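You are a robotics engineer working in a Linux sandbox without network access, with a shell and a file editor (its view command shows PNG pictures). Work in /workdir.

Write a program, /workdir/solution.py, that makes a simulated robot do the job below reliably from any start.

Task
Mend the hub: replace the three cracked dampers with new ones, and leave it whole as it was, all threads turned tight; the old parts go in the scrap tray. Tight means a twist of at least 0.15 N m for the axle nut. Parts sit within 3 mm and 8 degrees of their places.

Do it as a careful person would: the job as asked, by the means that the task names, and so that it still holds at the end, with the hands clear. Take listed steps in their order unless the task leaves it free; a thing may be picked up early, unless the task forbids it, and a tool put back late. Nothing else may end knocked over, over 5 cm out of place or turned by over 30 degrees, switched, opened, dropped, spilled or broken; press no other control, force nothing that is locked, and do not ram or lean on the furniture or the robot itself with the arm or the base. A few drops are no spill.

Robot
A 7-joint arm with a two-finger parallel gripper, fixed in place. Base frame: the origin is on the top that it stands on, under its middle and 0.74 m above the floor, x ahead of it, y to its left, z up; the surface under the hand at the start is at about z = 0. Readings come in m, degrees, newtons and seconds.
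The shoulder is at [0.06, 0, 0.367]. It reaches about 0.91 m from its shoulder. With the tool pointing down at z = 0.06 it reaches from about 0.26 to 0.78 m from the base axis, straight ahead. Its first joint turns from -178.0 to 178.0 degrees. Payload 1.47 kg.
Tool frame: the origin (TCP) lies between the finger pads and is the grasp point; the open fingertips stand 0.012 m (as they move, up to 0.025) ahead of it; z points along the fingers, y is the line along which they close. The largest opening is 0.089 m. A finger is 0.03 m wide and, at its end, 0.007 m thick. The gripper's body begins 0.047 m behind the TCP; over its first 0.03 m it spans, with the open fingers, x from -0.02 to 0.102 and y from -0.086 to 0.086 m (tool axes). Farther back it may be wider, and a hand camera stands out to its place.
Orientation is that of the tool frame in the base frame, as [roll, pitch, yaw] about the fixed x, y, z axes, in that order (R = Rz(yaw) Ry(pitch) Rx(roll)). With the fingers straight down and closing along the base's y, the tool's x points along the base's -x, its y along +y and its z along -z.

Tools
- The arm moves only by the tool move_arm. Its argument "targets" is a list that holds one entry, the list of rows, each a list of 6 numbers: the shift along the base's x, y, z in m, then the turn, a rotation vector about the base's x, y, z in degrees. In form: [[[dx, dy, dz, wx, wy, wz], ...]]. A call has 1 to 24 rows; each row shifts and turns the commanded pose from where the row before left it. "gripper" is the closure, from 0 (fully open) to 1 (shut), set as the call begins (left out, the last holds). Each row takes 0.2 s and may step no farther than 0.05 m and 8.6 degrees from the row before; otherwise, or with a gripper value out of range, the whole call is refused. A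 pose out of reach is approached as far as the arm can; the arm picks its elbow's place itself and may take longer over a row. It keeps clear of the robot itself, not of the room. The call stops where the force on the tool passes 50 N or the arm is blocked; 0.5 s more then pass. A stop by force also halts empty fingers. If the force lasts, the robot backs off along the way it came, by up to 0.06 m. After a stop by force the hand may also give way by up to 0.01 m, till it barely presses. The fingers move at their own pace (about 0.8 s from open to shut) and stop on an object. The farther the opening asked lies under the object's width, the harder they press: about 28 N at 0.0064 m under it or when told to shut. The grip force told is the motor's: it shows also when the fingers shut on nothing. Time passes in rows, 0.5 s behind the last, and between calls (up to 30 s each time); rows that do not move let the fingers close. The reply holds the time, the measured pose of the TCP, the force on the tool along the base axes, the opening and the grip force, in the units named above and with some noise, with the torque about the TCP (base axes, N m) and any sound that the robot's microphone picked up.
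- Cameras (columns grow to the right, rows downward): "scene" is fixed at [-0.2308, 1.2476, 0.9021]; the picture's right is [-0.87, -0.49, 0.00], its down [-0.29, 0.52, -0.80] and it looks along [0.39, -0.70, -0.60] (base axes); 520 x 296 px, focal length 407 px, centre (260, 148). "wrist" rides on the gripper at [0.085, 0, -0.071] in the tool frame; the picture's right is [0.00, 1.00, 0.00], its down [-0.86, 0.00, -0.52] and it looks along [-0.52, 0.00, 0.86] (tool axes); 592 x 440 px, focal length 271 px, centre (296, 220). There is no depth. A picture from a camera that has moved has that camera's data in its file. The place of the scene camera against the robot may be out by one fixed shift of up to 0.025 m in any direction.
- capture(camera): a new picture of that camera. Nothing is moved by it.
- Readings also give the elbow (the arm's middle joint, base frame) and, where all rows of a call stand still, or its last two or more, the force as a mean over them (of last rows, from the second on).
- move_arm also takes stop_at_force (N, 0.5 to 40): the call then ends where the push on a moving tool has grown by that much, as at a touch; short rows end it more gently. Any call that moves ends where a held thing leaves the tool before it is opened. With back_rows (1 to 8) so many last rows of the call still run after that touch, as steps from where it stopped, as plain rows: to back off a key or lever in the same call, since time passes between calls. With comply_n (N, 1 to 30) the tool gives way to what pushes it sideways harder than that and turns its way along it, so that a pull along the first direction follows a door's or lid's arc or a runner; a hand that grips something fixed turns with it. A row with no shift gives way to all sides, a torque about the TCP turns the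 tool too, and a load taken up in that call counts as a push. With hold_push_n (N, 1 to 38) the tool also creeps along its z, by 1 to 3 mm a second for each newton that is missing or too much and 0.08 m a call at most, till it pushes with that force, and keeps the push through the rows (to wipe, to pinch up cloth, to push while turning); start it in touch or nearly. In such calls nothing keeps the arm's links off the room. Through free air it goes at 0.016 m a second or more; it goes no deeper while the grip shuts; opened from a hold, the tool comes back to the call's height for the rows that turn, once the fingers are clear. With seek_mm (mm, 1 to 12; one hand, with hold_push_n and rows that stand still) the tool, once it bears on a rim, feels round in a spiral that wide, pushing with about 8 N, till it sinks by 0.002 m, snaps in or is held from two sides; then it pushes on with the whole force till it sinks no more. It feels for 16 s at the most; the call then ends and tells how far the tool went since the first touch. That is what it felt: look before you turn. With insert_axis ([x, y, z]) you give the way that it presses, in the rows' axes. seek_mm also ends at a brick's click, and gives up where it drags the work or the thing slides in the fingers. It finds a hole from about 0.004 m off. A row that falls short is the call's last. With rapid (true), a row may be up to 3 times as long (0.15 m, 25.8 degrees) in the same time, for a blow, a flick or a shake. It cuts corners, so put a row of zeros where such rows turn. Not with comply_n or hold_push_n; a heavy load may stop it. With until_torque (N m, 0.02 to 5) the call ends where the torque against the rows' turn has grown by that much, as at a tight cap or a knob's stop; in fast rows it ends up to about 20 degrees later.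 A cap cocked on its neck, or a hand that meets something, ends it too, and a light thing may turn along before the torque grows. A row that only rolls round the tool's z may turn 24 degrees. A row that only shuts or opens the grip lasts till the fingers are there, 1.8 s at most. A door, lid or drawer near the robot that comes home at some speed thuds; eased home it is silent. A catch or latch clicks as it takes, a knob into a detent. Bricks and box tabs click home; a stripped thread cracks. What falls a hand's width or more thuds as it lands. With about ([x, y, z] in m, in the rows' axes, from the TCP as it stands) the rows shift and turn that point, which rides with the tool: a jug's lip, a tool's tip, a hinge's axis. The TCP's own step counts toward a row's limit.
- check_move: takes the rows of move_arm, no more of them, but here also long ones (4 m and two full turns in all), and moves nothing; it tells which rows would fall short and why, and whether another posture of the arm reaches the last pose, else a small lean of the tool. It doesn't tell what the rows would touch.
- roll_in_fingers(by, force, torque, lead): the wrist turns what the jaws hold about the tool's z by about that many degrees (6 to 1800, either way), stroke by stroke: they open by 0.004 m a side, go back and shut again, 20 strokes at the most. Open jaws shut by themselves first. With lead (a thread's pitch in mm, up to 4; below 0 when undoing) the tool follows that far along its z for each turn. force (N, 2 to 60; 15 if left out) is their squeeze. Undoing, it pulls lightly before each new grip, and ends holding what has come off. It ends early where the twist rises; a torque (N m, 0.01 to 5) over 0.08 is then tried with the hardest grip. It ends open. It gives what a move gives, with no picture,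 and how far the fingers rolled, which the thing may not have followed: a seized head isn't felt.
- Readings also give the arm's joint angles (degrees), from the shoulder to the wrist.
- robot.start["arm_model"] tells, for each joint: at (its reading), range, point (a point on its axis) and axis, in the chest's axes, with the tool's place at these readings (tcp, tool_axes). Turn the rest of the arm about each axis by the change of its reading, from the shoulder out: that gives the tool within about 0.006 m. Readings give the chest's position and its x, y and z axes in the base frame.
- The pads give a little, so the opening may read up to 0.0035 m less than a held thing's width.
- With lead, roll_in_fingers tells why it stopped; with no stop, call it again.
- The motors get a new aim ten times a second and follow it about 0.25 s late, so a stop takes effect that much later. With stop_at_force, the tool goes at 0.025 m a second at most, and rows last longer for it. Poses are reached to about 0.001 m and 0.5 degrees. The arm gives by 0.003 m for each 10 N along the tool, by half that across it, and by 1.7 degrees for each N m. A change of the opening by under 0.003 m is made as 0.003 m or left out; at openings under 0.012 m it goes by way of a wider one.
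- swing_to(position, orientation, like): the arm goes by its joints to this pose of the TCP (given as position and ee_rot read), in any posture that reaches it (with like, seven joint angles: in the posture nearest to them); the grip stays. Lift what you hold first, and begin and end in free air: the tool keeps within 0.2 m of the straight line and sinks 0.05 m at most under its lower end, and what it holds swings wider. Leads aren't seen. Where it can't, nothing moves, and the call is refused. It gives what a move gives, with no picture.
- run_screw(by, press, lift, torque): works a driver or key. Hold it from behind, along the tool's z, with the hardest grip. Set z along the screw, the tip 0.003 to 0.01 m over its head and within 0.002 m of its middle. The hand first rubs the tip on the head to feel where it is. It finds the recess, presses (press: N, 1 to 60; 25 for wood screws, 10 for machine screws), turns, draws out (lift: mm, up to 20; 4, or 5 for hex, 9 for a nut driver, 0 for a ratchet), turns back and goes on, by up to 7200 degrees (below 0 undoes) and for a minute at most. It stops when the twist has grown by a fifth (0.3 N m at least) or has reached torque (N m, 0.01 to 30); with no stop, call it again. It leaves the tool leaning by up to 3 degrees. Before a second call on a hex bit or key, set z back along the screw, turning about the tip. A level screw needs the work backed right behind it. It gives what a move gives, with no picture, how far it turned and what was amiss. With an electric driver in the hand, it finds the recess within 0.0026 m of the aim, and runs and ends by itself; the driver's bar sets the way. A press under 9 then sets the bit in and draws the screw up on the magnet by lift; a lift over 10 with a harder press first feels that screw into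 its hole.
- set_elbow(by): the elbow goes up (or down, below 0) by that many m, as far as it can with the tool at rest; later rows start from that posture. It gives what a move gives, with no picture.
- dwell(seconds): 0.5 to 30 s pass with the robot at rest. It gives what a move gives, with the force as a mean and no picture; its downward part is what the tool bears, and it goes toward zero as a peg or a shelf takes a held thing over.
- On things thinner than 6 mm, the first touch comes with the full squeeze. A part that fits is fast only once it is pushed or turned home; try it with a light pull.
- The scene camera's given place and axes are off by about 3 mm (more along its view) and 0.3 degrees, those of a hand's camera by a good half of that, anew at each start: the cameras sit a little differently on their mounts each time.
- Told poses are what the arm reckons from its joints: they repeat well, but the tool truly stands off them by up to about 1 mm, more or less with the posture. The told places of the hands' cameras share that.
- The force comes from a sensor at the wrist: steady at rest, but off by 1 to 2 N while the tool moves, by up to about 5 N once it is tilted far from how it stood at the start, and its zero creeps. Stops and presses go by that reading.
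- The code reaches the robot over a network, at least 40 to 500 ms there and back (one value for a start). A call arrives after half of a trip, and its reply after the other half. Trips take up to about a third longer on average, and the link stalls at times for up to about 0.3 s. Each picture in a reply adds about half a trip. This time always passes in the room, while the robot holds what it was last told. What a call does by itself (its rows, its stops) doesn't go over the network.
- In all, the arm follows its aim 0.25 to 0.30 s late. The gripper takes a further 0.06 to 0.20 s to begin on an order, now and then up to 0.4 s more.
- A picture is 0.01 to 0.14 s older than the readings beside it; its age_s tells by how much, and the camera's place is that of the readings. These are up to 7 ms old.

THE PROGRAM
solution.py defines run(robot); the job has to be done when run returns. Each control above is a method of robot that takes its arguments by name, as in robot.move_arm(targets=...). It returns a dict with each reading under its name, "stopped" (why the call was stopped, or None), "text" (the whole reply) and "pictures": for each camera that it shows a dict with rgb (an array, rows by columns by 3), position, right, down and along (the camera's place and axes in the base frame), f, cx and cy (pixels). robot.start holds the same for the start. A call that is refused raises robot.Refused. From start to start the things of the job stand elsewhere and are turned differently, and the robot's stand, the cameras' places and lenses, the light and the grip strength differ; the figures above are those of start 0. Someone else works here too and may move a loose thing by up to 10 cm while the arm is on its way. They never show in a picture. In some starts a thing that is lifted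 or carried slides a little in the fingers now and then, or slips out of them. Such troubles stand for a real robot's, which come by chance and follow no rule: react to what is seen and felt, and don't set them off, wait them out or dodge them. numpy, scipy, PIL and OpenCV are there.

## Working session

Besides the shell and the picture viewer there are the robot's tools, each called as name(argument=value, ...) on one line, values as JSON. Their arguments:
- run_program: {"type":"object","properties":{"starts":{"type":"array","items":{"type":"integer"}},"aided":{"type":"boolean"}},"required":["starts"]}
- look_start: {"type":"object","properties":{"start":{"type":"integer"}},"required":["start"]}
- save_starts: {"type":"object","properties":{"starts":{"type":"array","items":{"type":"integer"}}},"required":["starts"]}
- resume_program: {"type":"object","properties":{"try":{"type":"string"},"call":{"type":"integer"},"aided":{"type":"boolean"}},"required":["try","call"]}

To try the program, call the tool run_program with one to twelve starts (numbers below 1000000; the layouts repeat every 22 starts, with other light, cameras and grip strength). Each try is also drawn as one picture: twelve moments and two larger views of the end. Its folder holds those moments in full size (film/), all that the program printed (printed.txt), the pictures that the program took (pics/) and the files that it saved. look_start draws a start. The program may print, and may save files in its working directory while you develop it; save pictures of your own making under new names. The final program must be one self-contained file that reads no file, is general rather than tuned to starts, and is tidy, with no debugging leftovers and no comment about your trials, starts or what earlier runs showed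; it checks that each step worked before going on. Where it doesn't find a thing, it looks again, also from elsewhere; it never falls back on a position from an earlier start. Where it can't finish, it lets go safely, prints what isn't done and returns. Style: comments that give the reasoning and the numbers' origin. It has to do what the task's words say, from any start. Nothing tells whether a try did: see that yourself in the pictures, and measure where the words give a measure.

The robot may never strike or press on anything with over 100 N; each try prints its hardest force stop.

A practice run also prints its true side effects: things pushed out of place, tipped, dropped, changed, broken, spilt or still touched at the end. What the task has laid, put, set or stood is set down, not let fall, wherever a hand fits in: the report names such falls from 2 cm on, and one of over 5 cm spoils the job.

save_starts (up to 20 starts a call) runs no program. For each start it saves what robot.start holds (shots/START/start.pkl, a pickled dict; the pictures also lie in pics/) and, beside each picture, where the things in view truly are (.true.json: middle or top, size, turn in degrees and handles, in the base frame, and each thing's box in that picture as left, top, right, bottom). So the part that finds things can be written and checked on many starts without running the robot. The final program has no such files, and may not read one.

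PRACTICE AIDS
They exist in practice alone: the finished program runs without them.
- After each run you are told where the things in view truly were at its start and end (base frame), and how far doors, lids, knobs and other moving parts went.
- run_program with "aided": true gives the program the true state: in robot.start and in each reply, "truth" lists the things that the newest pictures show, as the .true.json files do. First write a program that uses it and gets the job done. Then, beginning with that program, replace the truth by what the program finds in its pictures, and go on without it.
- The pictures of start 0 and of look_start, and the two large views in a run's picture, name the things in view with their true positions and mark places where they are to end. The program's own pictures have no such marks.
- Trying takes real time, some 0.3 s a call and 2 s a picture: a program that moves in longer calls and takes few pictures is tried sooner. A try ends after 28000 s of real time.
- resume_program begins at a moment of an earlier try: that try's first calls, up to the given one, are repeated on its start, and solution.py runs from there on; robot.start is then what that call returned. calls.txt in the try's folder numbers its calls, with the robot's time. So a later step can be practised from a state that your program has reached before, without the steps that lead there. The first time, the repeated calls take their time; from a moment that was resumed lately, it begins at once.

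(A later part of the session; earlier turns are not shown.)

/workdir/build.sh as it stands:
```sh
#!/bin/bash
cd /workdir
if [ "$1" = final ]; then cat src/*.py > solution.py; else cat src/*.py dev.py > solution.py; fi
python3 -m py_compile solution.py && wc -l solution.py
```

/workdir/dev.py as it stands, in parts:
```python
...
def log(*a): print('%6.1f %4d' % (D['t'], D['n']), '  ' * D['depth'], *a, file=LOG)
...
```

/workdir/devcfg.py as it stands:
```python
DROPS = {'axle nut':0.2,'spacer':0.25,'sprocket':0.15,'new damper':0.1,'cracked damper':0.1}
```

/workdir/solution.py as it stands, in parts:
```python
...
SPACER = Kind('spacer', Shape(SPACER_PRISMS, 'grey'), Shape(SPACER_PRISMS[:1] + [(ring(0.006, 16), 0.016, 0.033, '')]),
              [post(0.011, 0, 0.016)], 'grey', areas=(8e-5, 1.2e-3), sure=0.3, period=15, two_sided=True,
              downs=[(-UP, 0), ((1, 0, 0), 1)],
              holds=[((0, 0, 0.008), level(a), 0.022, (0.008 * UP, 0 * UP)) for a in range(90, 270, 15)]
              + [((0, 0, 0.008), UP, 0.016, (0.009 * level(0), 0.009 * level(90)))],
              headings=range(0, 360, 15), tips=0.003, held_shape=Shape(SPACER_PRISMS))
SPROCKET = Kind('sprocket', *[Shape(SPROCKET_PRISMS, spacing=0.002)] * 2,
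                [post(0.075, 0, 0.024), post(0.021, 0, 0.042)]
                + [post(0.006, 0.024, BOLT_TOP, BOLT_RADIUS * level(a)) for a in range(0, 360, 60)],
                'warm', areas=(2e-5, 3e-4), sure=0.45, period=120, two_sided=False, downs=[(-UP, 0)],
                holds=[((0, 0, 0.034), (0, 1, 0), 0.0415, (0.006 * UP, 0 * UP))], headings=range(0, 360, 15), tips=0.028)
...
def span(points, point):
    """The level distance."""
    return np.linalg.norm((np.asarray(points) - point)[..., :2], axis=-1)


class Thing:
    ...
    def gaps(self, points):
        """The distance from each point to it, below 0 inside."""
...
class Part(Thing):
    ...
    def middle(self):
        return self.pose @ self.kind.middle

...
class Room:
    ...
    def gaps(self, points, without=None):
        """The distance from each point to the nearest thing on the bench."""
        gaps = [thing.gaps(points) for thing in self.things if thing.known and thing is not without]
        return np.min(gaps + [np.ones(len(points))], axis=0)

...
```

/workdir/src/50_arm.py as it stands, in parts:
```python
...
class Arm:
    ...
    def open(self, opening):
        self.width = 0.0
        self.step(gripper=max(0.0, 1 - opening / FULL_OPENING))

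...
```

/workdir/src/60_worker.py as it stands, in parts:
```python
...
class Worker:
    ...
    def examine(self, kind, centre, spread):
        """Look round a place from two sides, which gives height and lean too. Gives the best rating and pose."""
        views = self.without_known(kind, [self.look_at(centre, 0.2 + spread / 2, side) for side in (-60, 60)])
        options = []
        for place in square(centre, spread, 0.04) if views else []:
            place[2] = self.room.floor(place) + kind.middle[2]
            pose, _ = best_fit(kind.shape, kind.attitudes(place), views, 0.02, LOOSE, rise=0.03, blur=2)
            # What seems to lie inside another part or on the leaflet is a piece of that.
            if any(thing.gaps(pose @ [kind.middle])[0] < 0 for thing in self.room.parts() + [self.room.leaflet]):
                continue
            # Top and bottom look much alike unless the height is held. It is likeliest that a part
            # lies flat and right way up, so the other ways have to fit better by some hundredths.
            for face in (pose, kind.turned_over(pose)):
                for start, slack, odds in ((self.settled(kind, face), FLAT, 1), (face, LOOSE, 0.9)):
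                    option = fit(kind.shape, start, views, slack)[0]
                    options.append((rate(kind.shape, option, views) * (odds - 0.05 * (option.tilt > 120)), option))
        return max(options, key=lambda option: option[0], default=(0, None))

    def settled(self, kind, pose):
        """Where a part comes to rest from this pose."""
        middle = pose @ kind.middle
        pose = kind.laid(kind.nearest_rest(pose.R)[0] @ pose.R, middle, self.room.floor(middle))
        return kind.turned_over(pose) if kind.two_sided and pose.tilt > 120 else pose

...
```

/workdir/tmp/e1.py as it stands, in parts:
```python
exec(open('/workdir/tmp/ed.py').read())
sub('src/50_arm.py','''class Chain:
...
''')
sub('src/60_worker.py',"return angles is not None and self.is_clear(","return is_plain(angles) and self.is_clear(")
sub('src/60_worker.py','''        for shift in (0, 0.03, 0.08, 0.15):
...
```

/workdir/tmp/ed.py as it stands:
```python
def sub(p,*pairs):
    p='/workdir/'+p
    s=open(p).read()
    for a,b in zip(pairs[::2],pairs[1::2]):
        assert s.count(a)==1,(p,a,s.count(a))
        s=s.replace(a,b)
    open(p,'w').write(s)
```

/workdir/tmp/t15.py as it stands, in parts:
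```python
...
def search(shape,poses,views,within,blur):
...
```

run_program(starts=[49,55,57,58], aided=true)

```text
start 49: the program ran to its end; ended at 760 s after 425 calls; force stops 0; side effects: none; picture: runs/036_start49/film.png
truly, at the start (base frame, m): rear hub middle [0.363, 0.488, 0.066], turned -69.0 degrees; rear sprocket middle [0.363, 0.488, 0.077], turned 21.0 degrees; spacer collar middle [0.363, 0.488, 0.106], turned -69.0 degrees; new damper middle [0.295, 0.785, 0.021], turned -105.0 degrees; new damper middle [0.331, 0.618, 0.021], turned 138.0 degrees; new damper middle [0.24, 0.707, 0.021], turned 155.0 degrees; axle nut middle [0.363, 0.488, 0.12], turned -69.0 degrees; hub scrap top [0.275, 0.258, 0.004], turned -89.0 degrees; scrap tray middle [0.275, 0.258, 0.018], turned -89.0 degrees
truly, at the end (base frame, m): rear hub middle [0.363, 0.488, 0.066], turned -69.0 degrees; rear sprocket middle [0.363, 0.488, 0.077], turned 20.0 degrees; spacer collar middle [0.363, 0.488, 0.106], turned -66.0 degrees; axle nut middle [0.363, 0.488, 0.12], turned 151.0 degrees; cracked damper middle [0.277, 0.199, 0.016], turned 57.0 degrees; cracked damper middle [0.274, 0.319, 0.016], turned 86.0 degrees; cracked damper middle [0.317, 0.215, 0.016], turned -140.0 degrees; hub scrap top [0.275, 0.258, 0.004], turned -89.0 degrees; scrap tray middle [0.275, 0.258, 0.018], turned -89.0 degrees; leaflet middle [0.575, 0.49, 0.133], turned -90.0 degrees
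MENDED
515s #299 lift: the part slipped

start 55: the program ran to its end; ended at 794 s after 444 calls; force stops 0; side effects: none; picture: runs/036_start55/film.png
truly, at the start (base frame, m): rear hub middle [0.26, 0.338, 0.066], turned -95.0 degrees; rear sprocket middle [0.26, 0.338, 0.077], turned -5.0 degrees; spacer collar middle [0.26, 0.338, 0.106], turned -95.0 degrees; new damper middle [0.244, 0.556, 0.021], turned 117.0 degrees; new damper middle [0.23, 0.627, 0.021], turned 53.0 degrees; new damper middle [0.297, 0.486, 0.021], turned -178.0 degrees; axle nut middle [0.26, 0.338, 0.12], turned -95.0 degrees; hub scrap top [0.209, 0.143, 0.004], turned -93.0 degrees; parts board middle [0.243, 0.566, 0.005], turned -83.0 degrees; leaflet middle [0.513, 0.331, 0.133], turned -88.0 degrees; scrap tray middle [0.209, 0.143, 0.018], turned -93.0 degrees
truly, at the end (base frame, m): rear hub middle [0.26, 0.338, 0.066], turned -95.0 degrees; rear sprocket middle [0.26, 0.339, 0.077], turned -5.0 degrees; axle nut middle [0.26, 0.338, 0.12], turned 34.0 degrees; cracked damper middle [0.234, 0.204, 0.016], turned 80.0 degrees; cracked damper middle [0.229, 0.113, 0.016], turned 34.0 degrees; cracked damper middle [0.191, 0.175, 0.016], turned -172.0 degrees; hub scrap top [0.209, 0.143, 0.004], turned -93.0 degrees; scrap tray middle [0.209, 0.143, 0.018], turned -93.0 degrees; leaflet middle [0.513, 0.331, 0.133], turned -88.0 degrees
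MENDED
DROP spacer z109 r224; DROP new damper z69 r44; 475s #267 confirm: the new damper is not where it was; DROP axle nut z129 r60

start 57: the program ran to its end; ended at 674 s after 299 calls; force stops 0; side effects: hub base is still touched; picture: runs/036_start57/film.png
truly, at the start (base frame, m): rear hub middle [0.136, 0.567, 0.066], turned -112.0 degrees; rear sprocket middle [0.136, 0.567, 0.077], turned -22.0 degrees; spacer collar middle [0.136, 0.567, 0.106], turned -112.0 degrees; new damper middle [0.457, 0.469, 0.021], turned 92.0 degrees; new damper middle [0.387, 0.502, 0.021], turned 78.0 degrees; new damper middle [0.343, 0.594, 0.021], turned -89.0 degrees; axle nut middle [0.136, 0.567, 0.12], turned -112.0 degrees; hub scrap top [0.087, 0.286, 0.004], turned -159.0 degrees
truly, at the end (base frame, m): rear hub middle [0.136, 0.567, 0.066], turned -112.0 degrees; rear sprocket middle [0.136, 0.567, 0.077], turned -22.0 degrees; spacer collar middle [-0.298, 0.122, 0.01], turned -125.0 degrees; new damper middle [0.457, 0.469, 0.021], turned 92.0 degrees; new damper middle [0.387, 0.502, 0.021], turned 78.0 degrees; new damper middle [0.343, 0.594, 0.021], turned -89.0 degrees; axle nut middle [0.235, 0.445, 0.007], turned 9.0 degrees; hub scrap top [0.087, 0.286, 0.004], turned -159.0 degrees; scrap tray middle [0.087, 0.286, 0.018], turned -159.0 degrees; parts board middle [0.443, 0.58, 0.005], turned -138.0 degrees
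solution.py", line 1977, in run
    trouble = job.persist(step)
  File "solution.py", line 1803, in persist
    step()
    ~~~~^^
  File "solution.py", line 1912, in g
    r = f(self, *a, **k)
  File "solution.py", line 1604, in put_aside
    self.take(part)
    ~~~~~~~~~^^^^^^
  File "solution.py", line 1593, in take
    self.pinch(part, goal=self.home(part) if part.kind in (NEW_DAMPER, SPROCKET) else None)
    ~~~~~~~~~~^^^^^^^^^^^^^^^^^^^^^^^^^^^^^^^^^^^^^^^^^^^^^^^^^^^^^^^^^^^^^^^^^^^^^^^^^^^^^
  File "solution.py", line 1919, in g
    if len(D['notes']) > 4 and len({n.split(': ')[-1] for n in D['notes'][-5:]}) == 1 and 'get at' not in str(e) or time.time() - T0 > 2400: raise RuntimeError('stuck')
                                                                                                                                             ^^^^^^^^^^^^^^^^^^^^^^^^^^^
RuntimeError: stuck

DROP spacer z149 r123; 317s #146 pinch: the jaws missed the spacer

start 58: the program ran to its end; ended at 1181 s after 473 calls; force stops 0; side effects: none; picture: runs/036_start58/film.png
truly, at the start (base frame, m): rear hub middle [0.24, 0.481, 0.066], turned -65.0 degrees; rear sprocket middle [0.24, 0.481, 0.077], turned 25.0 degrees; spacer collar middle [0.24, 0.481, 0.106], turned -65.0 degrees; new damper middle [0.299, 0.655, 0.021], turned -122.0 degrees; new damper middle [0.279, 0.727, 0.021], turned 132.0 degrees; new damper middle [0.398, 0.62, 0.02], turned 173.0 degrees; axle nut middle [0.24, 0.481, 0.12], turned -65.0 degrees; hub scrap top [0.273, 0.265, 0.004], turned -91.0 degrees
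truly, at the end (base frame, m): rear hub middle [0.24, 0.481, 0.066], turned -65.0 degrees; rear sprocket middle [0.24, 0.481, 0.077], turned 25.0 degrees; spacer collar middle [0.24, 0.481, 0.106], turned -108.0 degrees; axle nut middle [0.24, 0.481, 0.12], turned 164.0 degrees; cracked damper middle [0.26, 0.187, 0.016], turned -112.0 degrees; cracked damper middle [0.275, 0.325, 0.016], turned 86.0 degrees; cracked damper middle [0.274, 0.222, 0.016], turned -119.0 degrees; hub scrap top [0.273, 0.265, 0.004], turned -91.0 degrees; scrap tray middle [0.273, 0.265, 0.018], turned -91.0 degrees; leaflet middle [0.572, 0.456, 0.133], turned -91.0 degrees
MENDED
DROP spacer z151 r106; DROP cracked damper z111 r271; 370s #165 choose_grasp: the fingers cannot get at the cracked damper; DROP spacer z71 r149
```

```bash
cd /workdir; cat tmp/ev.sh tmp/lg.sh; grep -v "^ *[0-9.]* *[0-9]* *\(\. \|capture\)" runs/036_start57/log.txt | awk '$2>=75' | cut -c1-190 | head -90
```

```text
#!/bin/bash
# ev.sh run from to : only events
/workdir/tmp/lg.sh $1 $2 $3 ${4:-150} | grep -E "STEP|MISHAP|DROP|REFUSED|TRUTH|choose_grasp|= \(.*w 0|push_out|set_down|find |let_go|can_seat|= (True|False)$|above goal" | grep -v " choose_grasp"
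#!/bin/bash
# lg.sh run from to : compact log between call numbers
awk -v a=$2 -v b=$3 '$2>=a && $2<=b' /workdir/runs/$1/log.txt | grep -v " travel$" | grep -v "capture$" | sed -E 's/^ *[0-9.]+ +//; s/  +/ /g; s/ e \[[^]]*\]//; s/ Mz [-0-9.]+//; s/move_arm //; s/ \[0. 0. 0.\]//g; s/stop_at_force/saf/' | sed -E "s/ \{.position.*//; s/; the commanded.*//; s/ F \[([^]]*)\]/ F\[\1\]/" | cut -c1-${4:-170}
 174.0   76      nut_holds
 178.1   80        = True
 185.8   84      nut_holds
 190.1   88        = False
 190.1   88    lift axle nut 0.141
 191.2   90      measure_grip
 191.2   90          best_fit (136.8 566.7 140.3 | y-171.3 t0.5) rating 0.76
 191.2   90        = (0.73 0.23 28.66 | [-0.3 -0.1 -0.5]) rate 0.73 TRUTH d=[-0.   0.6  0.5] yaw 129.0 tilt 0
 191.2   90    set_down
 197.6   94      measure_grip
 197.6   94          best_fit (235.2 444.6 59.5 | y69.2 t0.6) rating 0.81
 197.6   94        = (0.43 0.19 28.88 | [-0.2 -0.3 -0.6]) rate 0.80 TRUTH d=[0.4 0.  0.3] yaw 9.0 tilt 0
 203.6   96      held_bottom
 203.6   96        = 0.2
 203.6   96      let_go
 206.6   98        = 
 206.6   98      confirm axle nut
 206.6   99          best_fit (235.4 445.4 0.0 | y69.0 t0.0) rating 0.76
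 206.6   99        =  (235.4 445.4 0.0 | y69.0 t0.0) TRUTH d=[ 0.4  0.4 -0.5] yaw 9.0 tilt 0
 206.6   99  #### STEP 6 take the spacer off
 206.6   99  put_aside spacer
 206.6   99    locate_part spacer
 206.6   99    pinch spacer
 206.6   99      choose_grasp spacer 0
 206.6   99        = (0.0 0.0 27.8 | y105.0 t180.0) w 0.022 open 0.038
 218.3  105    lift spacer 0.141
 219.7  107      measure_grip
 219.7  107          best_fit (136.1 566.2 142.4 | y-21.7 t3.1) rating 0.63
 219.7  107        = (-0.79 0.11 27.81 | [-0.2 -1.5  0.2]) rate 0.71 TRUTH d=[ 0.1 -0.   0.6] yaw -112.0 tilt 0
 219.7  107    set_down
 221.7  110      !!!! DROP spacer z149 r123
 225.2  111      MISHAP the part slipped
 225.2  111  recover
 228.5  114  put_aside spacer
 228.5  114    locate_part spacer
 228.5  114      find spacer
 229.5  116        examine [0.095 0.617 0.088] 0.0
 236.0  120            best_fit (103.1 621.5 64.4 | y-18.8 t65.3) rating 0.29
 236.0  120          = rating 0.00 None None
 236.0  120        examine [0.139 0.519 0.094] 0.0
 244.8  124            best_fit (135.7 541.0 101.0 | y-7.9 t80.5) rating 0.36
 244.8  124          = rating 0.32 (135.6 541.0 101.1 | y-8.0 t80.4) TRUTH d=[432.2 411.3  92.4] yaw -125.0 tilt 92
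 244.8  124        examine [0.045 0.365 0.028] 0.0
 253.7  128            best_fit (48.2 374.0 26.4 | y12.4 t71.5) rating 0.27
 253.7  128          = rating 0.20 (47.4 373.8 25.1 | y16.2 t78.1) TRUTH d=[348.  244.5  16.7] yaw -125.0 tilt 92
 256.8  130        examine [0.121 0.614 0.093] 0.0
 265.1  134          = rating 0.00 None None
 265.1  134        examine [0.035 0.497 0.   ] 0.08
 273.7  138            best_fit (88.7 401.4 36.2 | y-3.7 t50.4) rating 0.39
 273.7  138            best_fit (104.7 553.0 107.4 | y2.3 t19.2) rating 0.33
 273.7  138            best_fit (122.3 564.3 98.5 | y-5.1 t32.8) rating 0.57
 273.7  138          = rating 0.51 (122.9 564.4 98.1 | y-5.2 t32.8) TRUTH d=[425.1 443.2  94.8] yaw -125.0 tilt 92
 273.7  138        =  (122.9 564.4 98.1 | y-5.2 t32.8) TRUTH d=[425.1 443.2  94.8] yaw -125.0 tilt 92
 273.7  138    pinch spacer
 273.7  138      choose_grasp spacer 0
 273.7  138        = (-12.6 -3.4 28.2 | y15.0 t177.2) w 0.022 open 0.038
 310.4  142      confirm spacer
 310.4  143          best_fit (133.0 560.6 98.1 | y-3.4 t32.8) rating 0.38
 310.4  143        =  (133.0 560.6 98.1 | y-3.4 t32.8) TRUTH d=[435.2 439.5  94.8] yaw -125.0 tilt 92
 316.8  146      MISHAP the jaws missed the spacer
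 316.8  146  recover
 319.8  148  put_aside spacer
 319.8  148    locate_part spacer
 328.5  154      is_fitted spacer
 328.5  154          best_fit (136.7 566.6 95.2 | y-22.2 t0.0) rating 0.55
 328.5  154        = True (136.5 566.6 98.0 | y-22.0 t0.0) TRUTH d=[434.5 444.6  96. ] yaw -125.0 tilt 92
 328.5  154      pinch spacer
 328.5  154        choose_grasp spacer 0
 328.5  154          = (0.0 0.0 27.8 | y105.0 t180.0) w 0.022 open 0.038
 338.4  159        MISHAP the jaws missed the spacer
 338.4  159      recover
 340.8  161      find spacer
 343.1  164        examine [0.16  0.626 0.086] 0.0
 349.6  168            best_fit (163.3 633.2 57.6 | y-18.6 t80.6) rating 0.42
 349.6  168          = rating 0.00 None None
 349.6  168        examine [0.144 0.518 0.092] 0.0
 358.3  172            best_fit (136.0 537.7 78.4 | y-5.4 t81.6) rating 0.33
 358.3  172          = rating 0.00 None None
 358.3  172        examine [0.324 0.545 0.016] 0.0
 367.1  176          = rating 0.02 (331.5 563.6 19.8 | y-46.8 t90.0) TRUTH d=[623.7 436.1   9.8] yaw -125.0 tilt 92
 367.1  176        examine [0.083 0.377 0.026] 0.0
 375.9  180            best_fit (66.2 376.9 11.8 | y18.6 t69.4) rating 0.27
 375.9  180          = rating 0.26 (72.6 363.6 18.8 | y20.9 t108.4) TRUTH d=[367.1 248.4   6.3] yaw -125.0 tilt 92
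 375.9  180        examine [0.417 0.453 0.016] 0.0
 384.6  184          = rating 0.03 (434.5 444.3 19.8 | y40.2 t90.0) TRUTH d=[737.7 316.2   9.8] yaw -125.0 tilt 92
 384.6  184        examine [0.515 0.509 0.016] 0.0
 393.5  188          = rating 0.02 (521.3 503.2 -2.0 | y20.6 t98.3) TRUTH d=[822.5 374.  -13.2] yaw -125.0 tilt 92
 396.8  190        examine [0.097 0.614 0.087] 0.0
 405.0  194            best_fit (75.6 616.2 59.9 | y45.9 t82.1) rating 0.26
 405.0  194          = rating 0.00 None None
```

View /workdir/runs/036_start57/film.png

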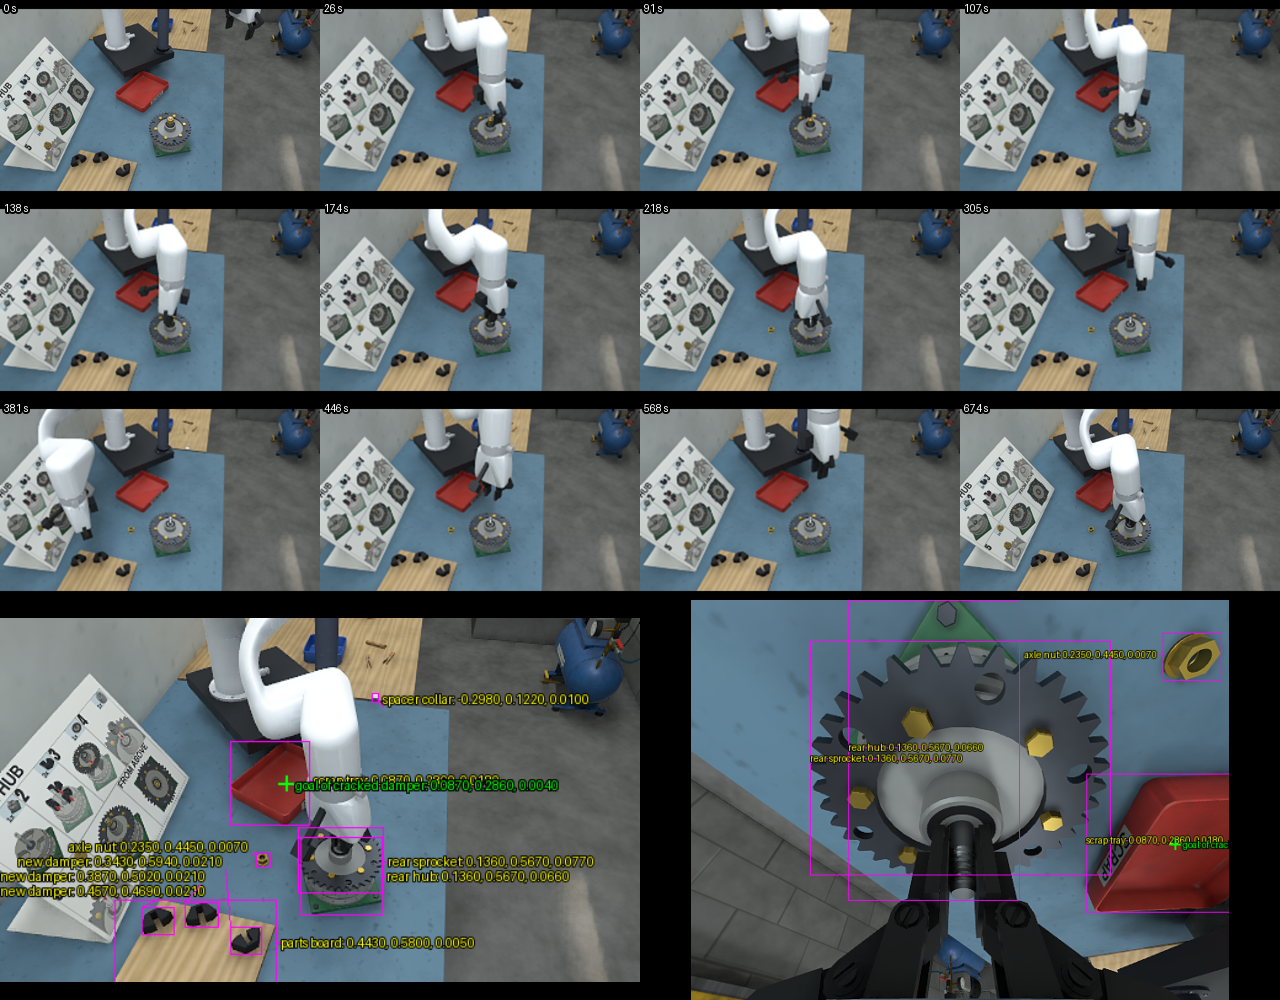

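```bash
cd /workdir && python3 - <<'E'
import glob,re
tot=0
for f in sorted(glob.glob('runs/0*/log.txt')):
    L=open(f).read().split('\n'); tot+=any('STEP 17' in l for l in L)
    step=''
    for i,l in enumerate(L):
        if 'STEP' in l: step=l.split('STEP')[1][:28]
        if 'MISHAP the part slipped' in l and not any('DROP' in x for x in L[max(0,i-3):i]):
            prev=[x for x in L[max(0,i-12):i]]
            calls=[re.sub(r'\s+',' ',x)[10:] for x in prev if ' . ' in x][-1:]
            c=calls[0] if calls else ''
            m=re.search(r'(move_arm|swing_to).*?(d=\d+x \[[^]]*\])?.*-> (\[[^]]*\])',c)
            d=re.search(r'd=\d+x \[[^]]*\]',c)
            print(f[5:16],step,m and m.group(1),d and d.group(0),m and m.group(3))
print(tot)
E
```

```text
021_start7/  7 take the sprocket off move_arm d=8x [ 0. 0. 85.] [ 395.9 -341.6 192.5]
025_start24  12 fit a new damper swing_to None [600.9 212.2 151.5]
025_start24  14 fit a new damper swing_to None [565.9 221.2 194.5]
025_start41  10 put a cracked damper in  move_arm d=13x [ 0. 0. -24.] [161.9 647.9 51.4]
026_start36  6 take the spacer off move_arm d=4x [ 0. 0. 43.] [242. 489.8 167.7]
026_start36  6 take the spacer off move_arm d=3x [ 0. 0. -63.3] [390.3 436.4 86.9]
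026_start36  13 fit a new damper swing_to None [272.7 634.1 127.9]
033_start50  6 take the spacer off move_arm d=1x [ 0. 0. 30.] [ 395.8 -372.5 180.8]
034_start49  5 take the axle nut off swing_to None [205.4 489.5 189.8]
036_start49  15 put the sprocket back move_arm d=3x [ 0. 0. 35.] [ 40.2 625. 87.6]
12
```

```bash
cd /workdir && tmp/ev.sh 036_start58 100 200 | head -70; echo; tmp/ev.sh 036_start58 330 440 | head -50
```

```text
106 = (-0.06 -0.12 27.70 | [0.1 0.6 0.1]) rate 0.69 TRUTH d=[ 0.8 -0.2 0.4] yaw -67.0 tilt 0
106 set_down
109 !!!! DROP spacer z151 r106
110 MISHAP the part slipped
113 find spacer
119 = rating 0.55 (91.6 494.1 0.0 | y-1.6 t0.0) TRUTH d=[-0.4 0.1 0. ] yaw 138.0 tilt 180
119 = (91.6 494.1 0.0 | y-1.6 t0.0) TRUTH d=[-0.4 0.1 0. ] yaw 138.0 tilt 180
119 #### STEP 7 take the sprocket off
119 = (0.0 0.0 51.6 | y45.0 t180.0) w 0.042 open 0.058
128 = (0.19 0.12 51.51 | [-0.2 0.3 -0.1]) rate 0.74 TRUTH d=[ 0.1 -0.5 -0.5] yaw 25.0 tilt 0
128 set_down
132 = (0.17 0.12 51.52 | [-0.2 0.3 -0. ]) rate 0.74 TRUTH d=[ 0.9 -0.3 0.4] yaw 43.0 tilt 0
134 let_go
137 = (70.1 340.1 0.0 | y43.4 t0.0) TRUTH d=[ 0.1 0.1 -0. ] yaw 43.0 tilt 0
137 #### STEP 8 find the pockets
141 = True (273.2 496.7 46.0 | y24.8 t0.0) TRUTH d=[ 0.2 -0.3 -0.2] yaw 25.0 tilt 0
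141 = True (209.9 502.4 46.0 | y144.8 t0.0) TRUTH d=[ 0.9 -0.6 -0.2] yaw 145.0 tilt 0
141 = True (236.6 444.8 46.0 | y-95.2 t0.0) TRUTH d=[ 0.6 -0.2 -0.2] yaw -95.0 tilt 0
141 #### STEP 9 put a cracked damper in the tray
143 = (7.5 0.0 38.0 | y-0.0 t180.0) w 0.053 open 0.069
150 = (-8.13 -0.01 38.52 | [ 0. -0.9 -0.1]) rate 0.63 TRUTH d=[ 0.3 -0.5 -0.4] yaw 25.0 tilt 0
150 set_down
153 !!!! DROP cracked damper z111 r271
154 MISHAP the part slipped
159 find cracked damper
165 = rating 0.60 (260.5 186.6 4.0 | y-112.5 t0.0) TRUTH d=[ 0.5 -0.4 -0.1] yaw -112.0 tilt 180
165 = (260.5 186.6 4.0 | y-112.5 t0.0) TRUTH d=[ 0.5 -0.4 -0.1] yaw -112.0 tilt 180
165 push_out cracked damper
165 MISHAP the fingers cannot get at the cracked damper
168 find cracked damper
174 = rating 0.61 (260.4 186.7 4.0 | y-112.5 t0.0) TRUTH d=[ 0.4 -0.3 -0.1] yaw -112.0 tilt 180
174 = (260.4 186.7 4.0 | y-112.5 t0.0) TRUTH d=[ 0.4 -0.3 -0.1] yaw -112.0 tilt 180
174 push_out cracked damper
174 MISHAP the fingers cannot get at the cracked damper
177 find cracked damper
183 = rating 0.61 (260.6 186.8 4.0 | y-112.3 t0.0) TRUTH d=[ 0.6 -0.2 -0.1] yaw -112.0 tilt 180
183 = (260.6 186.8 4.0 | y-112.3 t0.0) TRUTH d=[ 0.6 -0.2 -0.1] yaw -112.0 tilt 180
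183 push_out cracked damper
183 MISHAP the fingers cannot get at the cracked damper
186 find cracked damper
192 = rating 0.63 (260.5 186.8 4.0 | y-112.4 t0.0) TRUTH d=[ 0.5 -0.2 -0.1] yaw -112.0 tilt 180
192 = (260.5 186.8 4.0 | y-112.4 t0.0) TRUTH d=[ 0.5 -0.2 -0.1] yaw -112.0 tilt 180
192 push_out cracked damper
192 MISHAP the fingers cannot get at the cracked damper
195 find cracked damper

331 = above goal -0.5
331 let_go
334 = True (236.6 444.8 46.0 | y-95.2 t0.0) TRUTH d=[ 0.6 0.8 -0.2] yaw -95.0 tilt 0
334 #### STEP 15 put the sprocket back
334 = (-0.0 0.0 51.6 | y45.0 t180.0) w 0.042 open 0.058
337 = (70.2 340.0 0.0 | y43.5 t0.0) TRUTH d=[ 0.2 0. -0. ] yaw 43.0 tilt 0
342 = (0.33 -0.10 51.80 | [0.2 0.1 0.2]) rate 0.73 TRUTH d=[ 0.2 -0.3 0. ] yaw 43.0 tilt 0
342 can_seat
342 = True
346 = (0.35 -0.11 51.77 | [0.2 0.1 0.2]) rate 0.75 TRUTH d=[ 0.8 -0.1 0.1] yaw 25.0 tilt 0
346 can_seat
346 = True
349 = above goal 0.1
349 let_go
352 = True (239.9 481.3 56.0 | y24.8 t0.0) TRUTH d=[-0.1 0.3 0. ] yaw 25.0 tilt 0
352 #### STEP 16 put the spacer back
352 = (0.0 0.0 27.8 | y90.0 t180.0) w 0.022 open 0.038
357 = (91.7 494.0 0.0 | y-1.8 t0.0) TRUTH d=[-0.3 -0. 0. ] yaw 138.0 tilt 180
362 = (-0.77 -0.01 27.57 | [ 0.1 -1.4 0.1]) rate 0.59 TRUTH d=[-0. -0.6 0.4] yaw 138.0 tilt 180
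362 can_seat
362 = True
364 !!!! DROP spacer z71 r149
365 MISHAP the part slipped
368 find spacer
375 = rating 0.61 (126.1 476.0 0.0 | y7.1 t0.0) TRUTH d=[ 0.1 -0. 0. ] yaw -20.0 tilt 0
375 = (126.1 476.0 0.0 | y7.1 t0.0) TRUTH d=[ 0.1 -0. 0. ] yaw -20.0 tilt 0
375 = (0.0 0.0 27.8 | y150.0 t180.0) w 0.022 open 0.038
380 = (126.4 475.9 0.0 | y6.6 t0.0) TRUTH d=[ 0.4 -0.1 0. ] yaw -20.0 tilt 0
385 = (-0.22 0.01 27.67 | [-0.1 -0.6 -0.2]) rate 0.67 TRUTH d=[ 0.7 -0.2 -0. ] yaw -20.0 tilt 0
385 can_seat
385 = True
389 = (-0.35 -0.09 27.55 | [-0.1 -1.5 -0.2]) rate 0.62 TRUTH d=[-0. -0.2 0.5] yaw -107.0 tilt 1
389 can_seat
389 = True
391 = above goal 0.2
391 let_go
394 = True (239.9 481.3 98.0 | y24.8 t0.0) TRUTH d=[-0.1 0.3 0. ] yaw -107.0 tilt 0
394 #### STEP 17 screw the axle nut on tight
394 = (0.0 -0.0 29.5 | y-60.0 t180.0) w 0.019 open 0.035
398 = (130.3 596.0 0.0 | y143.9 t0.0) TRUTH d=[ 0.3 -0. -0.5] yaw 83.0 tilt 0
403 = (-0.44 0.04 29.46 | [-0.2 0.2 0.2]) rate 0.57 TRUTH d=[ 0.7 0.3 -0.3] yaw 84.0 tilt 0
403 can_seat
403 = True
407 = (-0.72 -0.00 29.67 | [-0.2 -0.1 -0.1]) rate 0.69 TRUTH d=[ 0.1 -0.1 -0.8] yaw -170.0 tilt 0
407 can_seat
407 = True
409 = above goal 7.2
409 let_go
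415 = True (239.9 481.3 121.5 | y10.3 t0.0) TRUTH d=[-0.1 0.3 0. ] yaw -171.0 tilt 0
415 = (0.0 0.0 29.5 | y180.0 t180.0) w 0.019 open 0.035
```

```bash
cd /workdir && python3 - <<'E'
exec(open('/workdir/tmp/ed.py').read())
sub('src/60_worker.py', """            # What seems to lie inside another part or on the leaflet is a piece of that.
            if any(thing.gaps(pose @ [kind.middle])[0] < 0 for thing in self.room.parts() + [self.room.leaflet]):
                continue
""", """            if self.is_decoy(kind, pose @ kind.middle):
                continue
""")
sub('src/60_worker.py', """    def settled(self, kind, pose):
""", """    def is_decoy(self, kind, middle):
        \"\"\"What seems to lie inside another part or on the leaflet is a piece of that.

        The sprocket's boss looks much like the spacer, which cannot lie nearer than 0.028 to its axis.
        \"\"\"
        parts = self.room.parts()
        return (any(thing.gaps(middle[None])[0] < 0 for thing in parts + [self.room.leaflet])
                or any((kind, part.kind) == (SPACER, SPROCKET) and span(middle, part.middle) < 0.026 for part in parts))

    def settled(self, kind, pose):
""")
E
./build.sh; echo "DROPS = {'axle nut':0.3,'spacer':0.1,'sprocket':0.2,'new damper':0.15,'cracked damper':0.04}" > devcfg.py; python3 -c "import ast;ast.parse(open('solution.py').read())"
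```

```text
1993 solution.py
```

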